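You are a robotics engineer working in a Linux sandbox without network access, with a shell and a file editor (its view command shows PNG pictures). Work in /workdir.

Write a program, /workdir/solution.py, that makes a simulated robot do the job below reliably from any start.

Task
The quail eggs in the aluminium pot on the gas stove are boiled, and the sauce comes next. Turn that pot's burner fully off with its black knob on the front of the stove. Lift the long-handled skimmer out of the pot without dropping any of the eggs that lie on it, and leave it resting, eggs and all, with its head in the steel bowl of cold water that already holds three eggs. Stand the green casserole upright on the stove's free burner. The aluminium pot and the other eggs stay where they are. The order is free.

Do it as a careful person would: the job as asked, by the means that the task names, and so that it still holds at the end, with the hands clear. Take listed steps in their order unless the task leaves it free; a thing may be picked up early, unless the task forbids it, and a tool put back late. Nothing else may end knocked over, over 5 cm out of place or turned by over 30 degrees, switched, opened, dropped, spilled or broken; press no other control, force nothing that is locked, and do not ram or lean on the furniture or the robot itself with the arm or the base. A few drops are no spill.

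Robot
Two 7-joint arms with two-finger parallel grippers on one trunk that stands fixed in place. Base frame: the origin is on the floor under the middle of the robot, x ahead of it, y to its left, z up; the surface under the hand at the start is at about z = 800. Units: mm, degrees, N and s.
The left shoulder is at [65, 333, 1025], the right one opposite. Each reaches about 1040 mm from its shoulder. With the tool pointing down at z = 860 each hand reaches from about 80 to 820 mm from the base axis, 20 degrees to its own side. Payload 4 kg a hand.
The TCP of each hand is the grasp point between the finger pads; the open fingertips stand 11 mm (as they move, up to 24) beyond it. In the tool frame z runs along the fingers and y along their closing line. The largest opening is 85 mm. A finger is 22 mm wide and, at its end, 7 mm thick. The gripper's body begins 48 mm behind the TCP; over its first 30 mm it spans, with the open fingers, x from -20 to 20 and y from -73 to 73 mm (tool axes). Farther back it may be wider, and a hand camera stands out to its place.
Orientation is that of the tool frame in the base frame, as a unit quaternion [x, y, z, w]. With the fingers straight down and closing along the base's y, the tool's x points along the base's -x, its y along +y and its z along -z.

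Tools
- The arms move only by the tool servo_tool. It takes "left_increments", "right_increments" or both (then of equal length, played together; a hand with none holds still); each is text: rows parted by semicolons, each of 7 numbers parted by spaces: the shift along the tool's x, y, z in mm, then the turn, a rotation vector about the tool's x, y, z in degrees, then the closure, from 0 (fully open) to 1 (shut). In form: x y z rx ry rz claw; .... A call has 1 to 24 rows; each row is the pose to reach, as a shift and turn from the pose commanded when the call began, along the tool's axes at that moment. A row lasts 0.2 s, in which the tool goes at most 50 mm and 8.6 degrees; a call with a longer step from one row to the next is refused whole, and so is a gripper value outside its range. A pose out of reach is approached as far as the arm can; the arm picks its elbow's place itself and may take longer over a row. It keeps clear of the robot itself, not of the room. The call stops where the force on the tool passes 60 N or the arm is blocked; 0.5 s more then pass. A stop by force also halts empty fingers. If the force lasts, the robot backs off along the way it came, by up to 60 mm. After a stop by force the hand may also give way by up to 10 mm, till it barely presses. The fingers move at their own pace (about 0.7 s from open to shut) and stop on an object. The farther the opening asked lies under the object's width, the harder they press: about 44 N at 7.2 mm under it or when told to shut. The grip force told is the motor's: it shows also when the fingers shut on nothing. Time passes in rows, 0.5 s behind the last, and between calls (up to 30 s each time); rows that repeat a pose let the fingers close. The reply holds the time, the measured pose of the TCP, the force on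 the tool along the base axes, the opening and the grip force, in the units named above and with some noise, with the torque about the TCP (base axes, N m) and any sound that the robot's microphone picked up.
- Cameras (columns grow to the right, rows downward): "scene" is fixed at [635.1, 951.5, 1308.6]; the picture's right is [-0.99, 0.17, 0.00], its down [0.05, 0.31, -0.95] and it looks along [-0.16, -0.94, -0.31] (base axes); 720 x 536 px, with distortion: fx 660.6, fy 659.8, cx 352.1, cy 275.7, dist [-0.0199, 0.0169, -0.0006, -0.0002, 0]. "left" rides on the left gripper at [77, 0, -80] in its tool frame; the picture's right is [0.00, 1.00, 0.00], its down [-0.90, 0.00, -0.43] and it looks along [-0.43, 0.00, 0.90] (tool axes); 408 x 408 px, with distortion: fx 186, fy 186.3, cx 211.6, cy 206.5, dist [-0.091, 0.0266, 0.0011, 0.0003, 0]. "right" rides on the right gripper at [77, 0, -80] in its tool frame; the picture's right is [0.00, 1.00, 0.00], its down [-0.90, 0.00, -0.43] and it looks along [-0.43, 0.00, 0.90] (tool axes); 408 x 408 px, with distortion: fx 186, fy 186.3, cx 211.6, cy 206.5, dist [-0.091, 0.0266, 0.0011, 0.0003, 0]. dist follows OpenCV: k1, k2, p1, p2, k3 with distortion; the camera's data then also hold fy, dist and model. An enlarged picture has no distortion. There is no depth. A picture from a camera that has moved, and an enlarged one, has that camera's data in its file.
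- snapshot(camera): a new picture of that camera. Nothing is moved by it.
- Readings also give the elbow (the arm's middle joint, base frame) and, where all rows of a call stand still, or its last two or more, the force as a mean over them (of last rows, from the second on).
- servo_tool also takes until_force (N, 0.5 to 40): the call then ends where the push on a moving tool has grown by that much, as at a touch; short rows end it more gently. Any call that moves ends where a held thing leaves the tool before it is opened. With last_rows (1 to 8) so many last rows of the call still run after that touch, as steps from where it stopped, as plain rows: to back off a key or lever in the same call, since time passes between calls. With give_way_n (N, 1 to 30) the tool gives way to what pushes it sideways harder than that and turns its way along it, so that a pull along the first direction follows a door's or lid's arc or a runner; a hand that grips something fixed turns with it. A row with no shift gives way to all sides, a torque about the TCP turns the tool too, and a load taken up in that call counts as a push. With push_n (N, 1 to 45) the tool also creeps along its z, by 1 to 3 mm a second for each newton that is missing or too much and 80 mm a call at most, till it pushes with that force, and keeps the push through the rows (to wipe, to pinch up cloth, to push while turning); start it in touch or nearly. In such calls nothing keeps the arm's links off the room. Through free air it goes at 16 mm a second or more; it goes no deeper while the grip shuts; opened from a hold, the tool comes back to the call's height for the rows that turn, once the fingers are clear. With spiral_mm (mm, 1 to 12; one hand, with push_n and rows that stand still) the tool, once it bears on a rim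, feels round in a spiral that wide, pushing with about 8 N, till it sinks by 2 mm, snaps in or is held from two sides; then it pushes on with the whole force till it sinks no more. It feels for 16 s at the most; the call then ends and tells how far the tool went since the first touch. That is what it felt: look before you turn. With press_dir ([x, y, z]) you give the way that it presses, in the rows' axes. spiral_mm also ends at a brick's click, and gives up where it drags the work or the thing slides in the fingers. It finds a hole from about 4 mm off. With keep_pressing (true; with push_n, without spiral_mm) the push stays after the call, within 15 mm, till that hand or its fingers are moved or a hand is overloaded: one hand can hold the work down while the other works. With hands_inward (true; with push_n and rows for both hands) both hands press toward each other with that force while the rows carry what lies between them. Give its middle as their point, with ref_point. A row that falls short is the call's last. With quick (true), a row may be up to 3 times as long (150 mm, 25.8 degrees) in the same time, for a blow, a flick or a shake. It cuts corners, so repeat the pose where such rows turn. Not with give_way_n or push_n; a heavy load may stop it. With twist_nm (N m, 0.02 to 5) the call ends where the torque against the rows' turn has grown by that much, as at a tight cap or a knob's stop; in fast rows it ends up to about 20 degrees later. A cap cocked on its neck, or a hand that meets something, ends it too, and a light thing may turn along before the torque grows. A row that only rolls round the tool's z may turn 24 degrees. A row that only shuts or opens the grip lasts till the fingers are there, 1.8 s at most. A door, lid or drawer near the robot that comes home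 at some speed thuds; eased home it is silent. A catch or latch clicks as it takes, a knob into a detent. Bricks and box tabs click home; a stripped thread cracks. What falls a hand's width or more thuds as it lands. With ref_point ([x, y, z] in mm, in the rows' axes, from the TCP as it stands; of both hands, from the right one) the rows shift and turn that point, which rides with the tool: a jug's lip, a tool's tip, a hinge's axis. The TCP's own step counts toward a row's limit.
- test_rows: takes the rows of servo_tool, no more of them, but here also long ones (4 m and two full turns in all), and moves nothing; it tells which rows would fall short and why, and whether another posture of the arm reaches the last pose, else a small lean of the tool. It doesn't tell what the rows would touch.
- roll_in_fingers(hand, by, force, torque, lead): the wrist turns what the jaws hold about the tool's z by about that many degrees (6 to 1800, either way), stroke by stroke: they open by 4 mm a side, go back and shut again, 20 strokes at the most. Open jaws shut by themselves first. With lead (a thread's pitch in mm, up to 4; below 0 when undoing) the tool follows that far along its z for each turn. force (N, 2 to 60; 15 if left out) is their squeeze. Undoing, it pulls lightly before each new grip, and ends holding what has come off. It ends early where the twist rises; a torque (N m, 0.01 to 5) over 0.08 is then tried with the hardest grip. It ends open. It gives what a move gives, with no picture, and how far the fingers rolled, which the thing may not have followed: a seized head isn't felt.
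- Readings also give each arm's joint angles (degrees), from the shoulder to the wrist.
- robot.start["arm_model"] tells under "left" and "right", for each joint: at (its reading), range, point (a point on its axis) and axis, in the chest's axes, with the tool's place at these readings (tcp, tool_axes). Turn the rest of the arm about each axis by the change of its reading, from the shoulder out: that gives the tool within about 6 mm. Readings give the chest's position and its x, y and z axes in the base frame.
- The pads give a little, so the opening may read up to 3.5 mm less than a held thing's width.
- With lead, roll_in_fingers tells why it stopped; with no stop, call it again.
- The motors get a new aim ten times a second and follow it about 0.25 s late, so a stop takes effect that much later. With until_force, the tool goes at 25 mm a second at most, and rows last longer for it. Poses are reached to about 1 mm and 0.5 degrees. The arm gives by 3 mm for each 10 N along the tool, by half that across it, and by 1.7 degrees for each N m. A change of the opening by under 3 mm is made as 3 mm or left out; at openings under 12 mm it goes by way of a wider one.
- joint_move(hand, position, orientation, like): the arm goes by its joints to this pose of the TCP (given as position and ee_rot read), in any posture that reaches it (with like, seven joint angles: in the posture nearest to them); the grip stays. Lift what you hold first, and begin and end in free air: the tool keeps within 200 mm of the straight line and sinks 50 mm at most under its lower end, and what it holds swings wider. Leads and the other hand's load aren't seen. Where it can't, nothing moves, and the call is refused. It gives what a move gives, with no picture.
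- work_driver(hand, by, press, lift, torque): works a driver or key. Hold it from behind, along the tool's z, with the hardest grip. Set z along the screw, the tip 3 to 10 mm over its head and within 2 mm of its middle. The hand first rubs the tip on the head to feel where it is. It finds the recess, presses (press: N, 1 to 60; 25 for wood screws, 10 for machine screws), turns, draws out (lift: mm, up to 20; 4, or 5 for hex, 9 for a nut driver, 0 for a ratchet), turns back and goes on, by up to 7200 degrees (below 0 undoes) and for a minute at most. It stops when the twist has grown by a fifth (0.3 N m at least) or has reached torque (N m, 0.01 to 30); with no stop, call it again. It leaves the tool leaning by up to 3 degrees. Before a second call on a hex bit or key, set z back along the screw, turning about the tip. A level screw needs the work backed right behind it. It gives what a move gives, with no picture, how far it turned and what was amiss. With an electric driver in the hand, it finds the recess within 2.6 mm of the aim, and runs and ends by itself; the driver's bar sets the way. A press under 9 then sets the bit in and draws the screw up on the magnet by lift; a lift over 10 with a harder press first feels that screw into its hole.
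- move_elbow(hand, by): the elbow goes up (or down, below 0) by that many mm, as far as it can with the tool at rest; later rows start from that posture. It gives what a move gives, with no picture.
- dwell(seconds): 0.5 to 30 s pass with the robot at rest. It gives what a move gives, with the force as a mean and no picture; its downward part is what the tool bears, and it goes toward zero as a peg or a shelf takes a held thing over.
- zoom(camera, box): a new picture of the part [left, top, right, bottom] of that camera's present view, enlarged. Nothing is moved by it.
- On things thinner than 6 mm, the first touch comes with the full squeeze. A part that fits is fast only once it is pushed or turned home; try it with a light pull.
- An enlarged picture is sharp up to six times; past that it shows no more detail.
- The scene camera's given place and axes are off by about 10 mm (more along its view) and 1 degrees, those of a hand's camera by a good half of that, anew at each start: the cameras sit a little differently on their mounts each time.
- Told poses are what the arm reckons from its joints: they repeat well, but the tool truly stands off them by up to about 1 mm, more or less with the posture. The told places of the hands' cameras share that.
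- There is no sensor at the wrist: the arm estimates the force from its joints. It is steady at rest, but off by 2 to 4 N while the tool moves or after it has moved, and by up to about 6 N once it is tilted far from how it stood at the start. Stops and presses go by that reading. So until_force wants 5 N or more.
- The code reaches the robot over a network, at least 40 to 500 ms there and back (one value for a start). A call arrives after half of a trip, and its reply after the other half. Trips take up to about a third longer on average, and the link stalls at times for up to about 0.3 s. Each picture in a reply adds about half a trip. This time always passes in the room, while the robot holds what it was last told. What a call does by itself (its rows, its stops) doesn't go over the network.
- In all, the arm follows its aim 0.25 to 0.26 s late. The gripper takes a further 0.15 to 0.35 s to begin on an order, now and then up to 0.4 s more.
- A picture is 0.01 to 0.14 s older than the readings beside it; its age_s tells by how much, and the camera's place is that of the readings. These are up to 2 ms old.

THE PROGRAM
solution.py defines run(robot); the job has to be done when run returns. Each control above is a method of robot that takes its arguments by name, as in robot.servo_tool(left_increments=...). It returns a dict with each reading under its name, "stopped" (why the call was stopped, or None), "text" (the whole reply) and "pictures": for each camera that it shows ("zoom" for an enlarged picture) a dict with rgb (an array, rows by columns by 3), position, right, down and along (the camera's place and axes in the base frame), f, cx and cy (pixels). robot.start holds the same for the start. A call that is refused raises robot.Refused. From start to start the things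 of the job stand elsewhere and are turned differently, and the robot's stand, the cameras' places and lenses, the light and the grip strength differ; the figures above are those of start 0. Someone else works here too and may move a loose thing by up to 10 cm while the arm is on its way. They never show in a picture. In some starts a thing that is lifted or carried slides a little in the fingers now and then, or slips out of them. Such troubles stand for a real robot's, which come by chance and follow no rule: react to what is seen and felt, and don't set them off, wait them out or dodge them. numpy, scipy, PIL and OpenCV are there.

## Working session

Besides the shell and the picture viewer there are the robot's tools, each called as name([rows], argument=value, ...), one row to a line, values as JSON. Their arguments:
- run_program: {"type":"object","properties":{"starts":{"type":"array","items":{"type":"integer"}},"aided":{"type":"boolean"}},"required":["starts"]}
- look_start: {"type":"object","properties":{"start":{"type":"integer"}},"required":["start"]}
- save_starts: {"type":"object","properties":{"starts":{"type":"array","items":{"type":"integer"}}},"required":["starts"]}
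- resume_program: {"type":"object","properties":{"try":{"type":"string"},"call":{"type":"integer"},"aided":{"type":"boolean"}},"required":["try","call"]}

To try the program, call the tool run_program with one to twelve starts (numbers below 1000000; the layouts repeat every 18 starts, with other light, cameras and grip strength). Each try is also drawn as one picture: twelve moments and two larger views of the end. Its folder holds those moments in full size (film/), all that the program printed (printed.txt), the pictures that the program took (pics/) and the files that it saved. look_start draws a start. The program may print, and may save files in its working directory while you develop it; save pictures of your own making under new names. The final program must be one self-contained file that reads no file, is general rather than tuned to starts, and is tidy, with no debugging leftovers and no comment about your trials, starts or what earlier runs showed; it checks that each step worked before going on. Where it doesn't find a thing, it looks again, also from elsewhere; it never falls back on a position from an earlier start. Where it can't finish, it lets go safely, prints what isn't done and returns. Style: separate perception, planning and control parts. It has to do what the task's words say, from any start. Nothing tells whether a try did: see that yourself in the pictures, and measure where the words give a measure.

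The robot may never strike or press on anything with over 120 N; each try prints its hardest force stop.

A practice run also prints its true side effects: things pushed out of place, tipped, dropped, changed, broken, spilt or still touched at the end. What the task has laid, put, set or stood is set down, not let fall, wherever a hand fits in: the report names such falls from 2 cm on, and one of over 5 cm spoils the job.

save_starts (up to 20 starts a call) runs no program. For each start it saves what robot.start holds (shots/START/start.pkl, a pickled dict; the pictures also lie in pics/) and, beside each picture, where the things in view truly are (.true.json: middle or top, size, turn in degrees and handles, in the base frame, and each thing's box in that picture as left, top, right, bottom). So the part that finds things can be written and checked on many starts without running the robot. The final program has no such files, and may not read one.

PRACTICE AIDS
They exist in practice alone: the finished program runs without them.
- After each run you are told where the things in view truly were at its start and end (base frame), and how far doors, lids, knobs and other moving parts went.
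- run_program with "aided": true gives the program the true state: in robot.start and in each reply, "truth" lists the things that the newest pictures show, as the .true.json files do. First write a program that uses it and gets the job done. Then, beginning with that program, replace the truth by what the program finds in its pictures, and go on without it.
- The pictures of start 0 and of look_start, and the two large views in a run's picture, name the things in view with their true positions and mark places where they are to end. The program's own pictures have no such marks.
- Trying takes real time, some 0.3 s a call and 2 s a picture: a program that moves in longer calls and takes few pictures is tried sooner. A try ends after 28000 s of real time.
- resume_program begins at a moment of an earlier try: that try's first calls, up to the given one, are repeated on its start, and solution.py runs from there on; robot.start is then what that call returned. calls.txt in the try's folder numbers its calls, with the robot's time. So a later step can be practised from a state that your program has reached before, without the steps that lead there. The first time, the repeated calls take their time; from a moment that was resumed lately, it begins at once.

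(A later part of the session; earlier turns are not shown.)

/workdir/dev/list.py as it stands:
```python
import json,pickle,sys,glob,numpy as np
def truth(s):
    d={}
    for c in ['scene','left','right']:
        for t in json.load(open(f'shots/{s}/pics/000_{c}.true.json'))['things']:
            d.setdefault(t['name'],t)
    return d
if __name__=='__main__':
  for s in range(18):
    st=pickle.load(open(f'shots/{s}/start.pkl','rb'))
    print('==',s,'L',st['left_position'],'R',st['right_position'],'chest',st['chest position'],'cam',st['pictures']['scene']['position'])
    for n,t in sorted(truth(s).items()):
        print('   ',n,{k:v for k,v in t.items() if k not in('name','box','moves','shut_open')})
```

View /workdir/dev/scenes0.jpg

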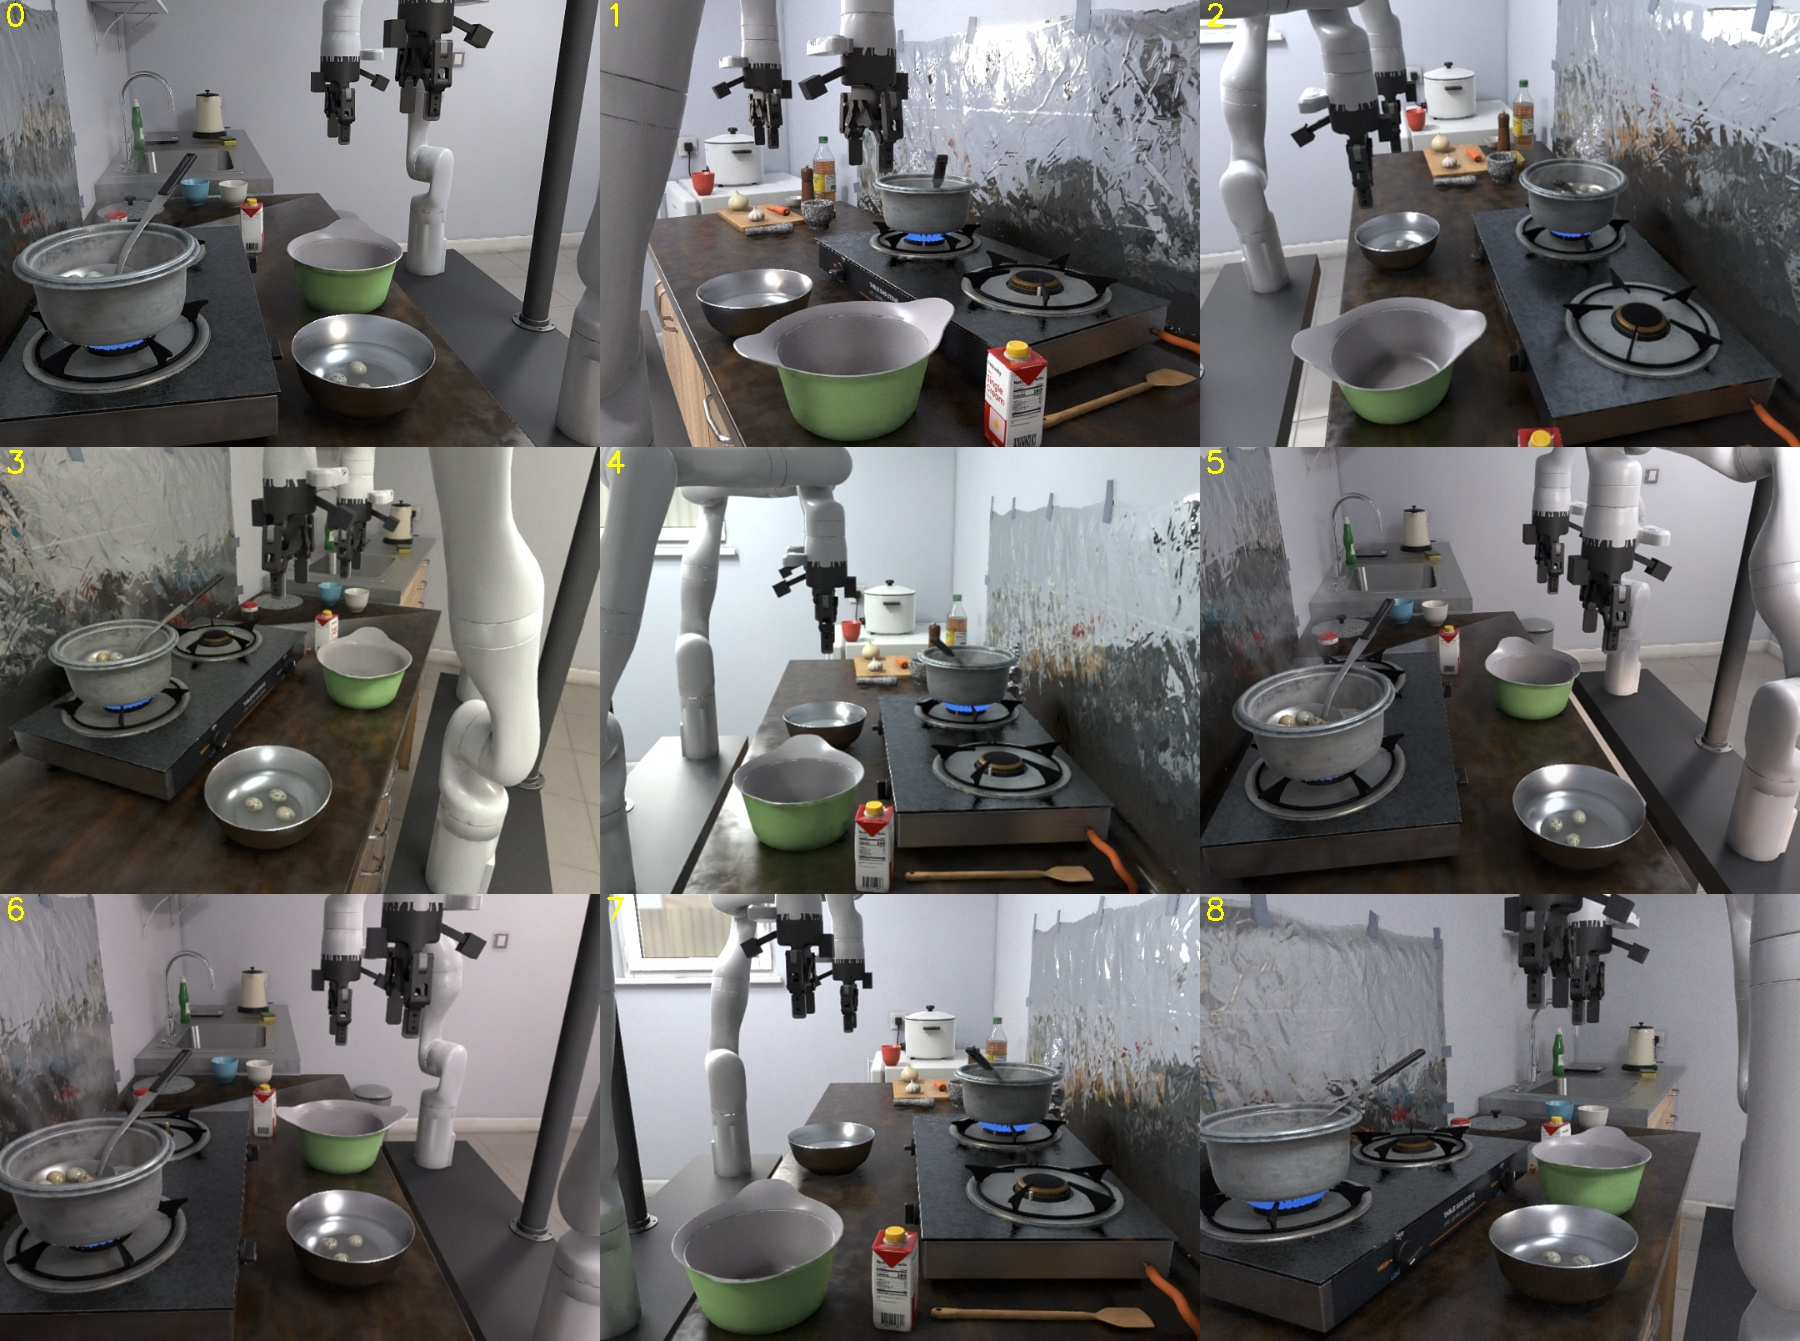

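View /workdir/dev/scenes1.jpg

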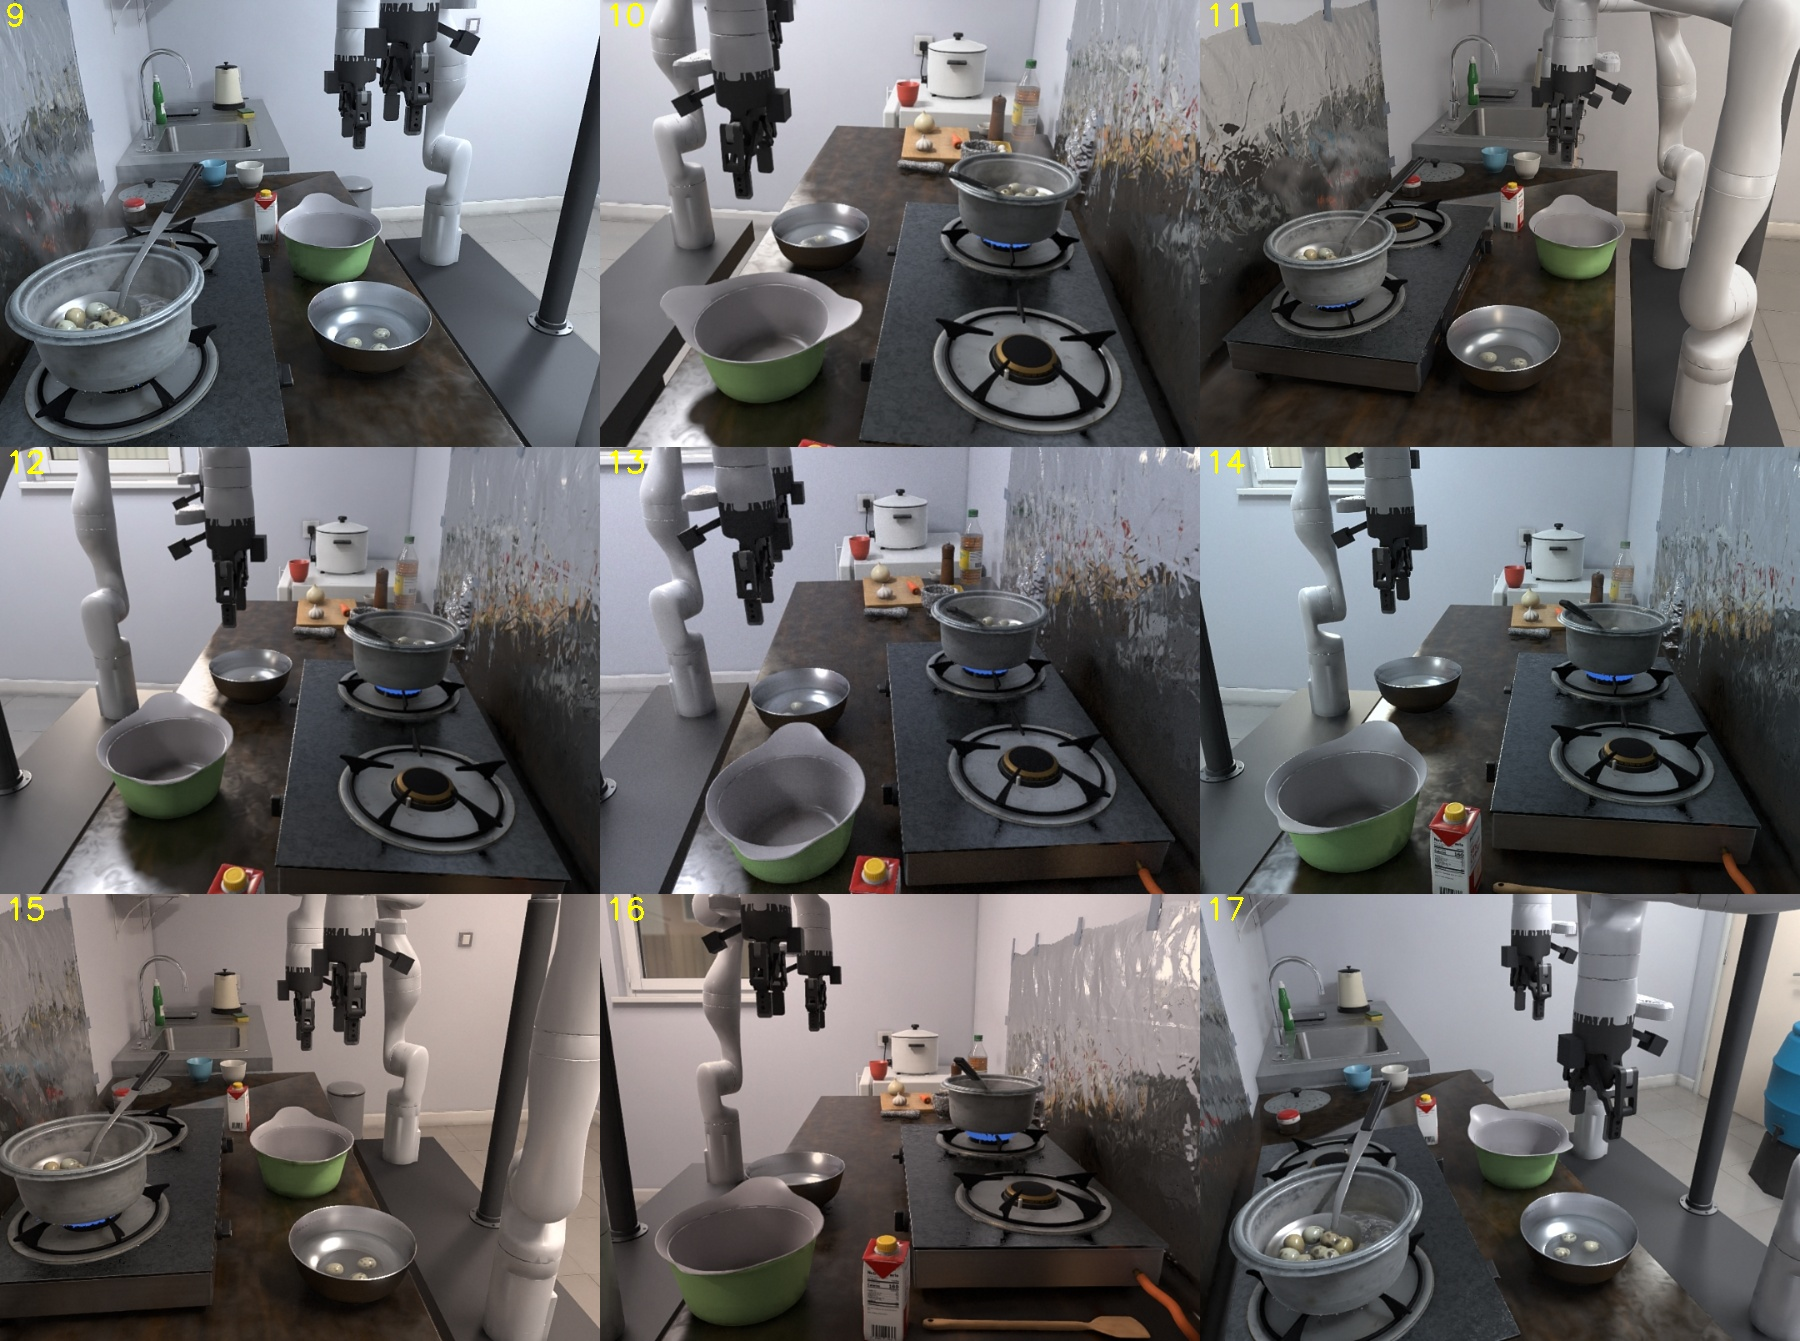

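```bash
cd /workdir; cat > dev/tab.py <<'E'
import sys; sys.path.insert(0,'dev')
from list import *
for s in map(int,sys.argv[1:]):
    d=truth(s)
    g=lambda n,k='centre': d[n][k] if n in d else None
    print(s,'knobL',g('left burner knob')[:2],g('left burner knob','now'),'sk',g('skimmer'),g('skimmer','yaw'),'bowl',g('steel bowl')[:2],'cas',g('green casserole')[:2],g('green casserole','yaw'),'carton',g('single cream carton'), set(d)-{'left burner knob','skimmer','steel bowl','green casserole','single cream carton','lid','right burner','right burner knob','aluminium pot','quail egg','pan support','burner cap'})
E
python3 dev/tab.py $(seq 0 17)
python3 - <<'E'
import pickle,cv2,numpy as np
ims=[]
for s in [1,2,3,7,10,13]:
    st=pickle.load(open(f'/workdir/shots/{s}/start.pkl','rb'))
    for c in ['right','left']:
        im=st['pictures'][c]['rgb'][:,:,::-1].copy()
        print(s,c,im.shape,st['pictures'][c]['f'])
        im=cv2.resize(im,(408,408))
        cv2.putText(im,str(s)+c,(5,25),0,0.7,(0,255,255),2)
        ims.append(im)
cv2.imwrite(f'/workdir/dev/hands.jpg',np.vstack([np.hstack(ims[i*4:i*4+4]) for i in range(3)]))
E
```

```text
0 knobL [539.0, 200.0] 100.0 sk [735.0, 113.0, 1042.0] -121.0 bowl [412.0, 269.0] cas [352.0, -67.0] -110.0 carton [510.0, -400.0, 866.0] set()
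1 knobL [539.0, 200.0] 100.0 sk [735.0, 113.0, 1042.0] -121.0 bowl [327.0, 101.0] cas [370.0, -228.0] 0.0 carton [510.0, -400.0, 866.0] set()
2 knobL [589.0, 150.0] 100.0 sk [785.0, 63.0, 1042.0] -121.0 bowl [403.0, 271.0] cas [382.0, -185.0] -3.0 carton None set()
3 knobL [539.0, 250.0] 100.0 sk [735.0, 163.0, 1042.0] -121.0 bowl [374.0, 371.0] cas [339.0, -126.0] -83.0 carton [510.0, -350.0, 866.0] set()
4 knobL [539.0, 200.0] 100.0 sk [735.0, 113.0, 1042.0] -121.0 bowl [406.0, 215.0] cas [380.0, -220.0] -90.0 carton [510.0, -400.0, 866.0] set()
5 knobL [589.0, 200.0] 100.0 sk [785.0, 113.0, 1042.0] -121.0 bowl [408.0, 340.0] cas [372.0, -154.0] -80.0 carton None set()
6 knobL [539.0, 200.0] 100.0 sk [735.0, 113.0, 1042.0] -121.0 bowl [368.0, 172.0] cas [328.0, -230.0] 0.0 carton [510.0, -400.0, 866.0] set()
7 knobL [539.0, 200.0] 100.0 sk [735.0, 113.0, 1042.0] -121.0 bowl [348.0, 197.0] cas [318.0, -358.0] -81.0 carton None set()
8 knobL [539.0, 200.0] 100.0 sk [735.0, 113.0, 1042.0] -121.0 bowl [335.0, 109.0] cas [380.0, -220.0] -90.0 carton None set()
9 knobL [539.0, 200.0] 100.0 sk [735.0, 113.0, 1042.0] -121.0 bowl [376.0, 101.0] cas [380.0, -220.0] -90.0 carton [510.0, -400.0, 866.0] set()
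10 knobL [589.0, 150.0] 100.0 sk [785.0, 63.0, 1042.0] -121.0 bowl [422.0, 190.0] cas [412.0, -176.0] 179.0 carton [560.0, -450.0, 866.0] set()
11 knobL [539.0, 250.0] 100.0 sk [735.0, 163.0, 1042.0] -121.0 bowl [418.0, 305.0] cas [316.0, -153.0] 102.0 carton [510.0, -350.0, 866.0] set()
12 knobL [539.0, 200.0] 100.0 sk [735.0, 113.0, 1042.0] -121.0 bowl [413.0, 337.0] cas [328.0, -76.0] 108.0 carton None {'gas stove'}
13 knobL [539.0, 200.0] 100.0 sk [735.0, 113.0, 1042.0] -121.0 bowl [357.0, 143.0] cas [380.0, -220.0] -90.0 carton [510.0, -400.0, 866.0] set()
14 knobL [539.0, 250.0] 100.0 sk [735.0, 163.0, 1042.0] -121.0 bowl [314.0, 266.0] cas [332.0, -255.0] 89.0 carton [510.0, -350.0, 866.0] set()
15 knobL [539.0, 150.0] 100.0 sk [735.0, 63.0, 1042.0] -121.0 bowl [321.0, 250.0] cas [365.0, -107.0] 93.0 carton None set()
16 knobL [539.0, 200.0] 100.0 sk [735.0, 113.0, 1042.0] -121.0 bowl [315.0, 22.0] cas [299.0, -312.0] 92.0 carton None set()
17 knobL [539.0, 150.0] 100.0 sk [735.0, 63.0, 1042.0] -121.0 bowl [358.0, 129.0] cas [340.0, -206.0] -70.0 carton None set()
1 right (408, 408, 3) 186.0
1 left (408, 408, 3) 186.0
2 right (408, 408, 3) 186.0
2 left (408, 408, 3) 186.0
3 right (408, 408, 3) 186.0
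3 left (408, 408, 3) 186.0
7 right (408, 408, 3) 186.0
7 left (408, 408, 3) 186.0
10 right (408, 408, 3) 186.0
10 left (408, 408, 3) 186.0
13 right (408, 408, 3) 186.0
13 left (408, 408, 3) 186.0
```

View /workdir/dev/hands.jpg

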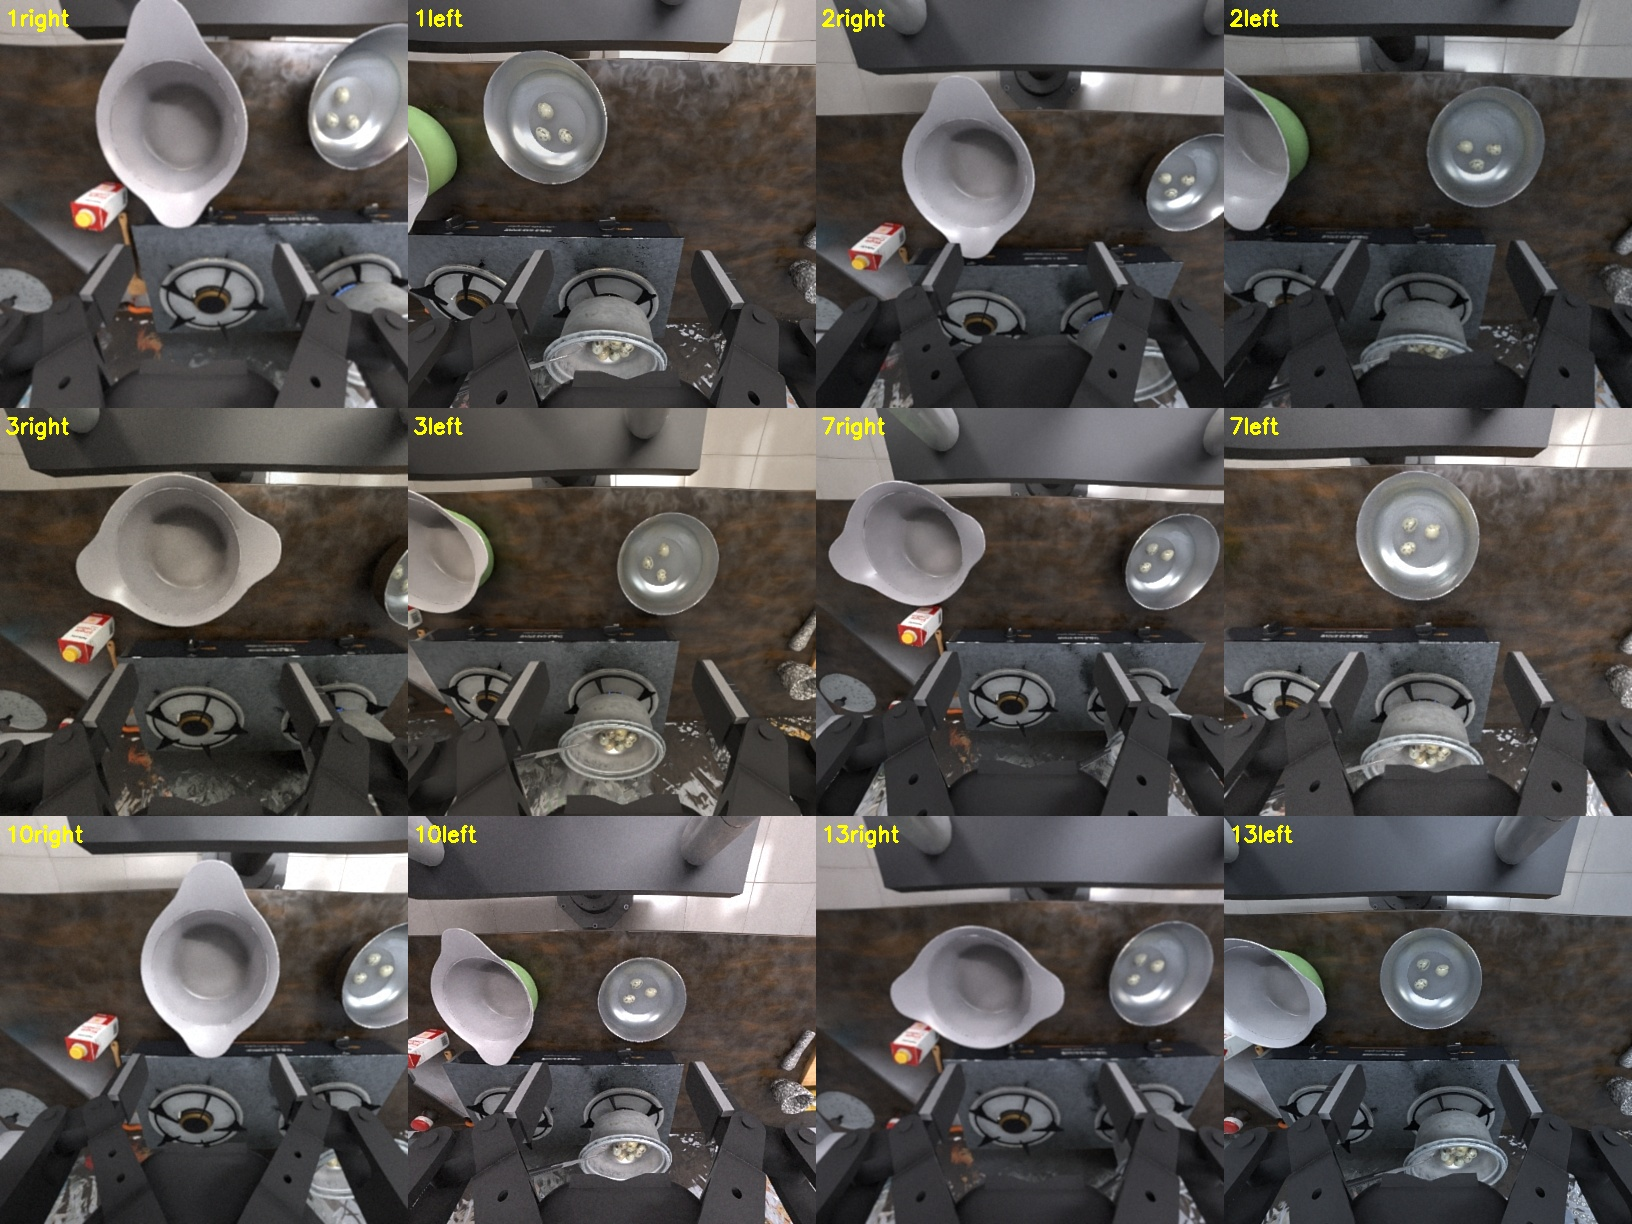

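```bash
cd /workdir; cat > dev/lib0.py <<'E'
import pickle, time, os, sys
import numpy as np, cv2
from scipy.spatial.transform import Rotation as Rot
def unit(v):
    v=np.asarray(v,float); return v/np.linalg.norm(v)
CAM_P=np.array([77.,0,-80]); TILT=np.radians(25.55)
CAM_R=np.array([[0,1,0],[-np.cos(TILT),0,-np.sin(TILT)],[-np.sin(TILT),0,np.cos(TILT)]]).T
def look_pose(eye,target,down):
    a=unit(np.subtract(target,eye)); d=np.array(down,float); d=unit(d-a*(a@d)); r=np.cross(d,a)
    R=np.column_stack([r,d,a])@CAM_R.T
    return np.array(eye,float)-R@CAM_P,R
def frame(z,x):
    z=unit(z); x=np.array(x,float); x=unit(x-z*(z@x)); return np.column_stack([x,np.cross(z,x),z])
def rot(axis,deg): return Rot.from_rotvec(unit(axis)*np.radians(deg)).as_matrix()
DOWN=frame([0,0,-1],[-1,0,0])
class Ctl:
    def __init__(s,robot):
        s.r=robot; s.last=robot.start; s.n=0
        s.grip={h:(0. if robot.start[h+'_gripper_width']>80 else (1. if robot.start[h+'_grasp_force']>10 else 1-robot.start[h+'_gripper_width']/85)) for h in('left','right')}
    def pose(s,h): return np.array(s.last[h+'_position'],float),Rot.from_quat(s.last[h+'_ee_rot']).as_matrix()
    def rows(s,h,poses):
        p0,R0=s.pose(h)
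        return ';'.join(' '.join('%.3f'%v for v in [*(R0.T@(p-p0)),*Rot.from_matrix(R0.T@R).as_rotvec(degrees=True),s.grip[h]]) for p,R in poses)
    def interp(s,a,b,step,ang,n=None):
        rv=Rot.from_matrix(a[1].T@b[1]).as_rotvec()
        n=n or max(1,int(np.ceil(max(np.linalg.norm(b[0]-a[0])/step,np.degrees(np.linalg.norm(rv))/ang))))
        return [(a[0]+(b[0]-a[0])*k/n,a[1]@Rot.from_rotvec(rv*k/n).as_matrix()) for k in range(1,n+1)]
    def play(s,h,poses,**kw):
        for i in range(0,len(poses),24):
            s.last=s.r.servo_tool(**{h+'_increments':s.rows(h,poses[i:i+24])},**kw)
            if s.last['stopped']:
                print('STOP',s.last['stopped']); break
        return s.last
    def move(s,h,p,R,step=35,ang=6,**kw):
        p=np.array(p,float)
        r=s.play(h,s.interp(s.pose(h),(p,R),step,ang),**kw)
        q,Q=s.pose(h)
        print(h,'at',q,'err %.1f %.1f'%(np.linalg.norm(q-p),np.degrees(Rot.from_matrix(Q.T@R).magnitude())),'F',r[h+'_force'],'M',r[h+'_moment'],'w',r[h+'_gripper_width'],r[h+'_grasp_force'],'J',r[h+'_joint angles'])
        return r
    def setgrip(s,h,g,n=1):
        s.grip[h]=g; r=s.play(h,[s.pose(h)]*n)
        print(h,'grip',r[h+'_gripper_width'],r[h+'_grasp_force'],r[h+'_force'],r[h+'_moment']); return r
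    def save(s,name,r,key):
        pic=r['pictures'][key]
        pickle.dump((pic,r.get('truth')),open(name+'.pkl','wb')); cv2.imwrite(name+'.png',pic['rgb'][:,:,::-1]); return pic
    def snap(s,cam,name): return s.save(name,s.r.snapshot(camera=cam),cam)
    def zoom(s,cam,box,name): return s.save(name,s.r.zoom(camera=cam,box=[int(b) for b in box]),'zoom')
def truth(r):
    t=r['truth']
    return {x['name']:x for x in t}
E
cat > dev/e1.py <<'E'
def run(robot):
    print(os.getcwd(), os.listdir('.'))
    c=Ctl(robot)
    print(type(robot.start['truth']), str(robot.start['truth'])[:300])
    c.zoom('scene',[40,150,280,350],'sc_sk')
    c.zoom('scene',[290,380,370,450],'sc_knob')
    r=c.move('left',*look_pose([330,200,1080],[539,200,851],[0,0,1]))
    print(r['text']); print(r.keys(), r['pictures'].keys())
    c.snap('left','knob_a'); p=c.zoom('left',[171,166,251,246],'knob_z')
    print({k:(v if k!='rgb' else v.shape) for k,v in p.items()})
    c.move('left',*look_pose([330,200,1300],[539,200,851],[0,0,1]))
    c.move('left',*look_pose([560,130,1380],[735,130,1000],[0,0,1]))
    c.snap('left','sk_a'); c.zoom('left',[130,126,290,286],'sk_z')
    c.move('left',*look_pose([330,300,1380],[500,300,1000],[0,0,1]))
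    c.move('right',*look_pose([300,-70,1250],[352,-67,900],[1,0,0]))
    c.snap('right','cas_a')
    c.move('right',*look_pose([540,-168,1280],[765,-168,900],[1,0,0]))
    c.snap('right','burn_a'); c.zoom('right',[130,126,290,286],'burn_z')
E
cat dev/lib0.py dev/e1.py > solution.py
```

```text
(no output)
```

run_program(starts=[0], aided=true)

```text
start 0: the program ran to its end; ended at 12 s after 15 calls; force stops 0; side effects: none; picture: runs/002_start0/film.png
truly, at the start (base frame, mm): left burner knob middle [539.0, 200.0, 851.0], turned to 100.0 degrees (shut 0.0, open 160.0); skimmer middle [735.0, 113.0, 1042.0], turned -121.0 degrees; steel bowl middle [412.0, 269.0, 843.0], turned -97.0 degrees; green casserole middle [352.0, -67.0, 865.0], turned -110.0 degrees; right burner top [765.0, -168.0, 928.0], turned -90.0 degrees; right burner knob middle [539.0, -168.0, 851.0], turned to 0.0 degrees (shut 0.0, open 160.0); lid middle [510.0, -400.0, 931.0], turned -100.0 degrees; single cream carton middle [510.0, -400.0, 866.0], turned -100.0 degrees
truly, at the end (base frame, mm): left burner knob middle [539.0, 200.0, 851.0], turned to 100.0 degrees (shut 0.0, open 160.0); skimmer middle [735.0, 113.0, 1042.0], turned -121.0 degrees; steel bowl middle [412.0, 269.0, 843.0], turned -97.0 degrees; green casserole middle [352.0, -67.0, 865.0], turned -110.0 degrees; right burner top [765.0, -168.0, 928.0], turned -90.0 degrees; burner cap middle [765.0, -168.0, 908.0], turned -90.0 degrees; pan support middle [772.0, -178.0, 910.0], turned -54.0 degrees; right burner knob middle [539.0, -168.0, 851.0], turned to 0.0 degrees (shut 0.0, open 160.0); lid middle [510.0, -400.0, 931.0], turned -100.0 degrees; quail egg middle [758.0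, 222.0, 981.0], turned 59.0 degrees; gas stove middle [736.0, 10.0, 855.0], turned -90.0 degrees; aluminium pot middle [765.0, 200.0, 984.0], turned -90.0 degrees; quail egg middle [777.0, 247.0, 985.0], turned 59.0 degrees; single cream carton middle [510.0, -400.0, 866.0], turned -100.0 degrees; quail egg middle [772.0, 196.0, 975.0], turned 122.0 degrees; quail egg middle [787.0, 220.0, 975.0], turned -60.0 degrees
truly, parts that move: left burner knob turns from 0 (shut) to 160 (open) degrees: 100 at the start, 100 to 100 on the way, 100 at the end; right burner knob turns from 0 (shut) to 160 (open) degrees: 0 at the start, 0 to 0 on the way, 0 at the end
: 'turns', 'axis': [-1.0, 0.0, 0.0], 'pivot': [549.0, 200.0, 851.0], 'now': 100.0, 'shut_open': [0.0, 160.0]}, {'name': 'skimmer', 'centre': [735.0, 113.0, 1042.0], 'size': [357.0, 126.0, 155.0]
left at [ 427.   200.7 1025.2] err 0.9 0.2 F [1.3, -1.4, -0.8] M [0.15, 0.15, 0.07] w 85.3 0.1 J [52.7, 1.8, 29.1, 111.5, 7.3, 51.8, 152.4]
t: 2.4
left_position: [427.0, 200.7, 1025.2]
left_ee_rot: [-0.001, 0.989, -0.001, 0.145]
left_force: [1.3, -1.4, -0.8]
left_moment: [0.15, 0.15, 0.07]
left_gripper_width: 85.3
left_grasp_force: 0.1
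left_joint angles: [52.7, 1.8, 29.1, 111.5, 7.3, 51.8, 152.4]
left_elbow: [75.1, 321.1, 1445.1]
right_position: [363.7, -95.2, 1141.5]
right_ee_rot: [-0.001, 1.0, 0.001, 0.001]
right_force: [-0.4, 0.0, 0.0]
right_moment: [-0.03, -0.17, 0.07]
right_gripper_width: 85.3
right_grasp_force: 0.1
right_joint angles: [36.0, 9.5, -1.8, 78.5, 0.3, 91.9, 142.3]
right_elbow: [118.9, -294.0, 1440.0]
left joints allow a turn about the tool's z of: [20.0, -330.0]
chest position: [-0.1, 0.0, 1024.8]
chest axes: [[1.0, 0.0, 0.0], [0.0, 1.0, 0.0], [0.0, 0.0, 1.0]]
dict_keys(['stopped', 'text', 't', 'left_position', 'left_ee_rot', 'left_force', 'left_moment', 'left_gripper_width', 'left_grasp_force', 'left_joint angles', 'left_elbow', 'right_position', 'right_ee_rot', 'right_force', 'right_moment', 'right_gripper_width', 'right_grasp_force', 'right_joint angles', 'right_elbow', "left joints allow a turn about the tool's z of", 'chest position', 'chest axes', 'truth', 'pictures']) dict_keys([])
{'position': array([ 330.5,  202.3, 1079.4]), 'right': array([-5.0e-04,  1.0e+00, -1.6e-03]), 'down': array([0.7392, 0.0015, 0.6734]), 'along': array([ 0.6734, -0.0008, -0.7393]), 'f': 939.4, 'cx': 207.1, 'cy': 206.6, 'age_s': 0.027, 'rgb': (408, 408, 3)}
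left at [ 404.9  198.9 1219.9] err 1.8 0.5 F [0.0, -0.7, -1.8] M [0.04, -0.01, -0.19] w 85.3 0.0 J [48.4, 9.9, 36.4, 65.0, -6.0, 107.1, 166.0]
left at [ 476.8  178.2 1243.8] err 175.1 0.4 F [-1.1, -0.4, -1.6] M [0.03, -0.12, -0.16] w 85.3 0.1 J [25.9, 23.0, 13.1, 40.4, -5.6, 117.4, 163.7]
left at [ 456.5  210.8 1257.3] err 110.8 1.0 F [0.5, -2.1, -0.7] M [0.18, 0.05, -0.24] w 85.3 0.0 J [14.2, 19.1, -4.0, 43.7, 1.0, 117.6, 162.5]
right at [ 350.   -69.4 1150.7] err 0.3 0.2 F [-0.9, 1.1, -0.1] M [-0.08, -0.21, 0.16] w 85.3 0.1 J [32.8, 20.4, -2.1, 64.5, -9.7, 108.5, 143.2]
right at [ 582.6 -153.8 1196.5] err 44.8 3.2 F [-1.7, 0.2, 1.8] M [0.01, -0.29, 0.16] w 85.3 0.1 J [18.8, 39.6, 0.6, 20.5, 0.0, 117.9, 161.7]
```

```bash
cd /workdir; ls runs/002_start0 runs/002_start0/*/; head -3 runs/002_start0/printed.txt | cut -c1-300; cat runs/002_start0/calls.txt | cut -c1-150
cat > dev/mont.py <<'E'
import sys,cv2,numpy as np,os
out=sys.argv[1]; cols=int(sys.argv[2]); h=int(sys.argv[3]); fs=sys.argv[4:]
ims=[]
for f in fs:
    im=cv2.imread(f)
    if im is None: print('missing',f); continue
    s=h/max(im.shape[:2]); im=cv2.resize(im,None,fx=s,fy=s,interpolation=cv2.INTER_CUBIC if s>1 else cv2.INTER_AREA)
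    c=np.zeros((h,h,3),np.uint8); c[:im.shape[0],:im.shape[1]]=im[:h,:h]
    cv2.putText(c,'/'.join(f.split('/')[-2:])[-34:],(3,14),0,0.45,(0,255,255),1); ims.append(c)
while len(ims)%cols: ims.append(np.zeros((h,h,3),np.uint8))
cv2.imwrite(out,np.vstack([np.hstack(ims[i:i+cols]) for i in range(0,len(ims),cols)]))
E
python3 dev/mont.py dev/m.jpg 3 520 runs/002_start0/{sc_sk,sc_knob,knob_a,knob_z,sk_a,sk_z,cas_a,burn_a,burn_z}.png
```

```text
runs/002_start0:
burn_a.pkl
burn_a.png
burn_z.pkl
burn_z.png
calls.txt
cas_a.pkl
cas_a.png
film
film.png
knob_a.pkl
knob_a.png
knob_z.pkl
knob_z.png
pics
printed.txt
sc_knob.pkl
sc_knob.png
sc_sk.pkl
sc_sk.png
sk_a.pkl
sk_a.png
sk_z.pkl
sk_z.png
solution.py

runs/002_start0/film/:
00_0s.png
01_0s.png
02_6s.png
03_6s.png
04_6s.png
05_6s.png
06_12s.png
07_12s.png
08_12s.png
09_12s.png
10_12s.png
11_12s.png

runs/002_start0/pics/:
000_left.json
000_left.png
000_right.json
000_right.png
000_scene.json
000_scene.png
001_zoom.json
001_zoom.png
002_zoom.json
002_zoom.png
004_left.json
004_left.png
005_zoom.json
005_zoom.png
009_left.json
009_left.png
010_zoom.json
010_zoom.png
013_right.json
013_right.png
016_right.json
016_right.png
017_zoom.json
017_zoom.png
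/workdir/runs/002_start0 ['.link', 'solution.py', 'printed.txt', 'pics']
<class 'list'> [{'name': 'left burner knob', 'centre': [539.0, 200.0, 851.0], 'handles': [[531.0, 200.0, 851.0]], 'moves': 'turns', 'axis': [-1.0, 0.0, 0.0], 'pivot': [549.0, 200.0, 851.0], 'now': 100.0, 'shut_open': [0.0, 160.0]}, {'name': 'skimmer', 'centre': [735.0, 113.0, 1042.0], 'size': [357.0
left at [ 427.   200.7 1025.2] err 0.9 0.2 F [1.3, -1.4, -0.8] M [0.15, 0.15, 0.07] w 85.3 0.1 J [52.7, 1.8, 29.1, 111.5, 7.3, 51.8, 152.4]
1 0.1 s zoom
2 0.3 s zoom
3 2.4 s servo_tool
4 2.5 s snapshot
5 2.7 s zoom
6 4.6 s servo_tool
7 6.4 s servo_tool
8 6.5 s snapshot
9 6.7 s zoom
10 8.0 s servo_tool
11 9.2 s servo_tool
12 9.3 s snapshot
13 11.6 s servo_tool
14 11.7 s snapshot
15 11.9 s zoom
```

View /workdir/dev/m.jpg

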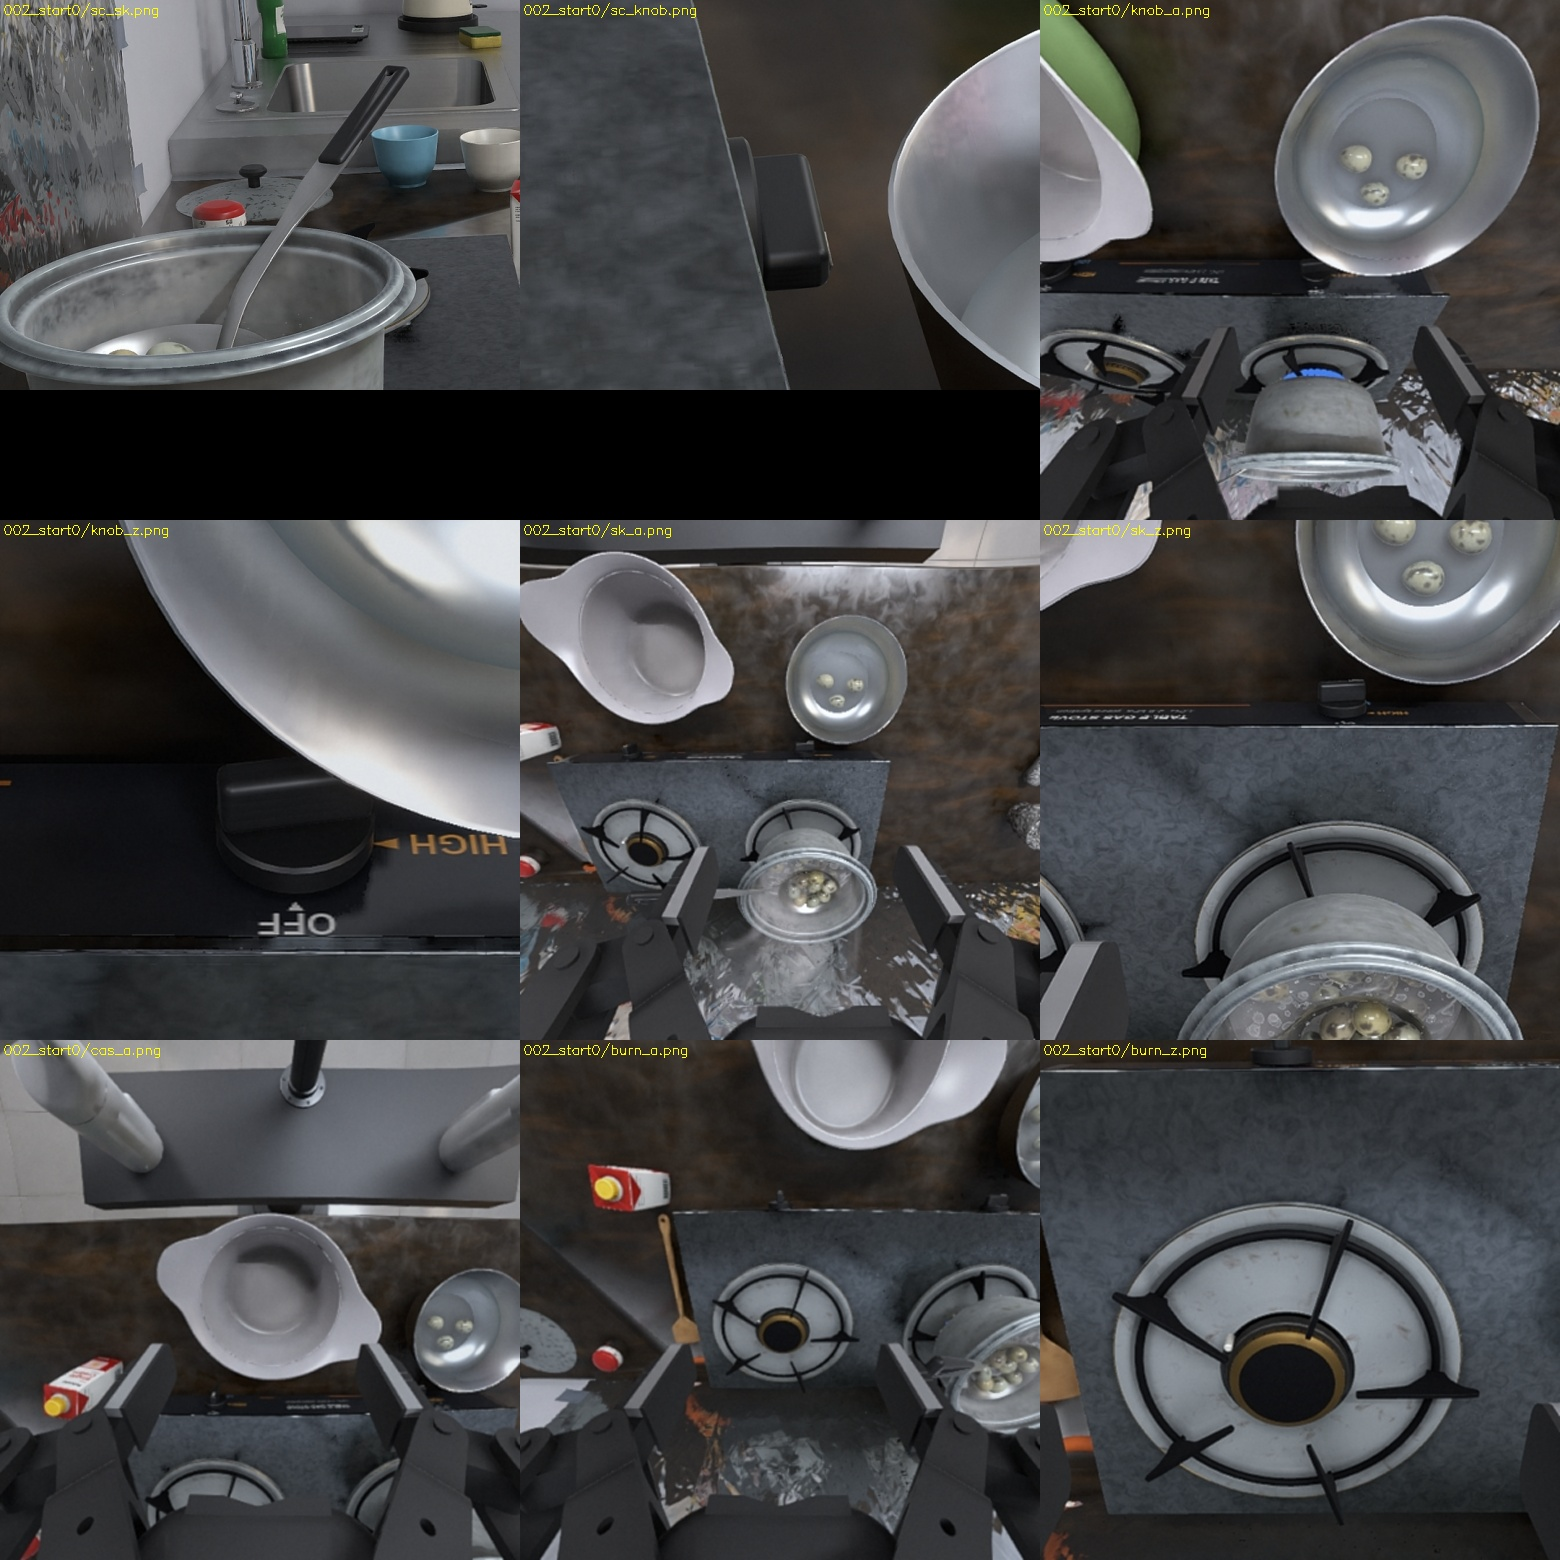

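```bash
cd /workdir; cat > dev/kin.py <<'E'
import pickle,numpy as np
from scipy.spatial.transform import Rotation as Rot
from scipy.optimize import least_squares
class Kin:
    def __init__(s,start,h):
        m=start['arm_model'][h]; c=np.array(start['chest position'])
        s.q0=np.array(m['at']); s.rng=np.array(m['range']); s.pt=np.array(m['point'])+c; s.ax=np.array(m['axis']); s.ax/=np.linalg.norm(s.ax,axis=1)[:,None]
        s.tcp=np.array(m['tcp'])+c; s.R0=Rot.from_matrix(np.array(m['tool_axes']).T).as_matrix()
    def fk(s,q,pts=False):
        R=np.eye(3); t=np.zeros(3); P=[]
        Rs=Rot.from_rotvec(s.ax*np.radians(q-s.q0)[:,None]).as_matrix()
        for i in range(7):
            P.append(R@s.pt[i]+t)
            t=t+R@(s.pt[i]-Rs[i]@s.pt[i]); R=R@Rs[i]
        return (R@s.tcp+t,R@s.R0)+((np.array(P),) if pts else ())
    def ik(s,p,R,q=None):
        q=s.q0 if q is None else np.array(q,float)
        def f(x):
            a,B=s.fk(x); return np.r_[a-p,300*Rot.from_matrix(B@R.T).as_rotvec(),0.01*(x-q)]
        r=least_squares(f,np.clip(q,s.rng[:,0]+1,s.rng[:,1]-1),bounds=(s.rng[:,0],s.rng[:,1]))
        return r.x,np.linalg.norm(r.fun[:6])
E
cat > dev/e2.py <<'E'
def run(robot):
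    c=Ctl(robot)
    c.move('left',[330,430,1150],DOWN)
    # roll right hand
    p,R=c.pose('right')
    c.move('right',p+[0,-100,0],R@rot([0,0,1],-90),ang=8)
    print(c.last['text'])
    c.move('right',*look_pose([700,-120,1330],[740,60,1000],[-1,0,0]))
    c.snap('right','a'); c.zoom('right',[111,106,311,306],'az')
    c.move('right',*look_pose([670,30,1330],[720,100,1000],[-1,0,0]))
    c.snap('right','b'); c.zoom('right',[111,106,311,306],'bz')
    c.move('right',*look_pose([680,150,1290],[765,215,960],[-1,0,0]))
    c.snap('right','c'); c.zoom('right',[161,156,261,256],'cz')
    c.move('right',*look_pose([450,-100,1300],[720,100,1000],[-1,0,0]))
    c.move('right',*look_pose([450,100,1150],[700,60,1070],[0,0,-1]))
    c.snap('right','d'); c.zoom('right',[111,106,311,306],'dz')
E
python3 - <<'E'
import sys; sys.path.insert(0,'dev')
from kin import *; from lib0 import *
np.set_printoptions(precision=1,suppress=True)
st=pickle.load(open('shots/0/start.pkl','rb'))
K=Kin(st,'right')
q=K.q0.copy(); q[6]-=90
print(K.fk(q))
for e,t,d in [([700,-120,1330],[740,60,1000],[-1,0,0]),([670,30,1330],[720,100,1000],[-1,0,0]),([680,150,1290],[765,215,960],[-1,0,0]),([450,-100,1300],[720,100,1000],[-1,0,0]),([450,100,1150],[700,60,1070],[0,0,-1])]:
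    p,R=look_pose(e,t,d); q,err=K.ik(p,R,q); print(p,R[:,2],q,err)
E
```

```text
(array([ 363.6,  -95.2, 1141.5]), array([[-0.,  1.,  0.],
       [ 1.,  0.,  0.],
       [ 0.,  0., -1.]]))
[ 676.4  -68.  1234.8] [ 0.5  0.4 -0.7] [ 24.7  23.   14.8  57.6 -24.7  62.7 -17.4] 0.001987343981169027
[ 650.9   52.7 1223. ] [ 0.6  0.2 -0.8] [ 47.2  34.2  25.2  38.4  -6.3  74.5 -34.3] 0.002087667364348994
[ 671.9  171.4 1181.3] [ 0.6  0.1 -0.8] [ 51.6  51.   28.3  16.1  -4.2  78.3 -45. ] 0.0051864332056124575
[ 485.2  -41.6 1212.4] [ 0.9  0.3 -0.4] [  61.9   -5.1    7.3  115.9   80.4   35.9 -131.5] 0.013785784937623636
[ 538.8   85.8 1084.9] [ 1.  -0.2  0.1] [  81.7   50.2   20.1   96.8   96.2   77.2 -148.4] 0.002047205429543762
```

```bash
cd /workdir; cat > dev/e2.py <<'E'
def run(robot):
    c=Ctl(robot)
    c.move('left',[330,450,1150],DOWN)
    p,R=c.pose('right')
    c.move('right',p+[0,-100,0],R@rot([0,0,1],-90),ang=8)
    print(c.last['text'])
    c.move('right',*look_pose([560,-170,1330],[740,-100,1000],[-1,0,0]))
    c.snap('right','o')
    c.move('right',*look_pose([700,-120,1330],[740,60,1000],[-1,0,0]))
    c.snap('right','a'); c.zoom('right',[111,106,311,306],'az')
    c.move('right',*look_pose([670,30,1330],[720,100,1000],[-1,0,0]))
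    c.snap('right','b'); c.zoom('right',[111,106,311,306],'bz')
    c.move('right',*look_pose([680,150,1290],[765,215,960],[-1,0,0]))
    c.snap('right','c'); c.zoom('right',[161,156,261,256],'cz')
    c.move('right',*look_pose([450,-100,1300],[720,100,1000],[-1,0,0]))
    c.move('right',*look_pose([480,80,1220],[700,60,1070],[0,0,-1]))
    c.snap('right','d'); c.zoom('right',[111,106,311,306],'dz')
    c.zoom('scene',[335,250,495,390],'sc_cas')
    c.zoom('scene',[340,365,530,510],'sc_bowl')
E
cat dev/lib0.py dev/e2.py > solution.py
```

```text
(no output)
```

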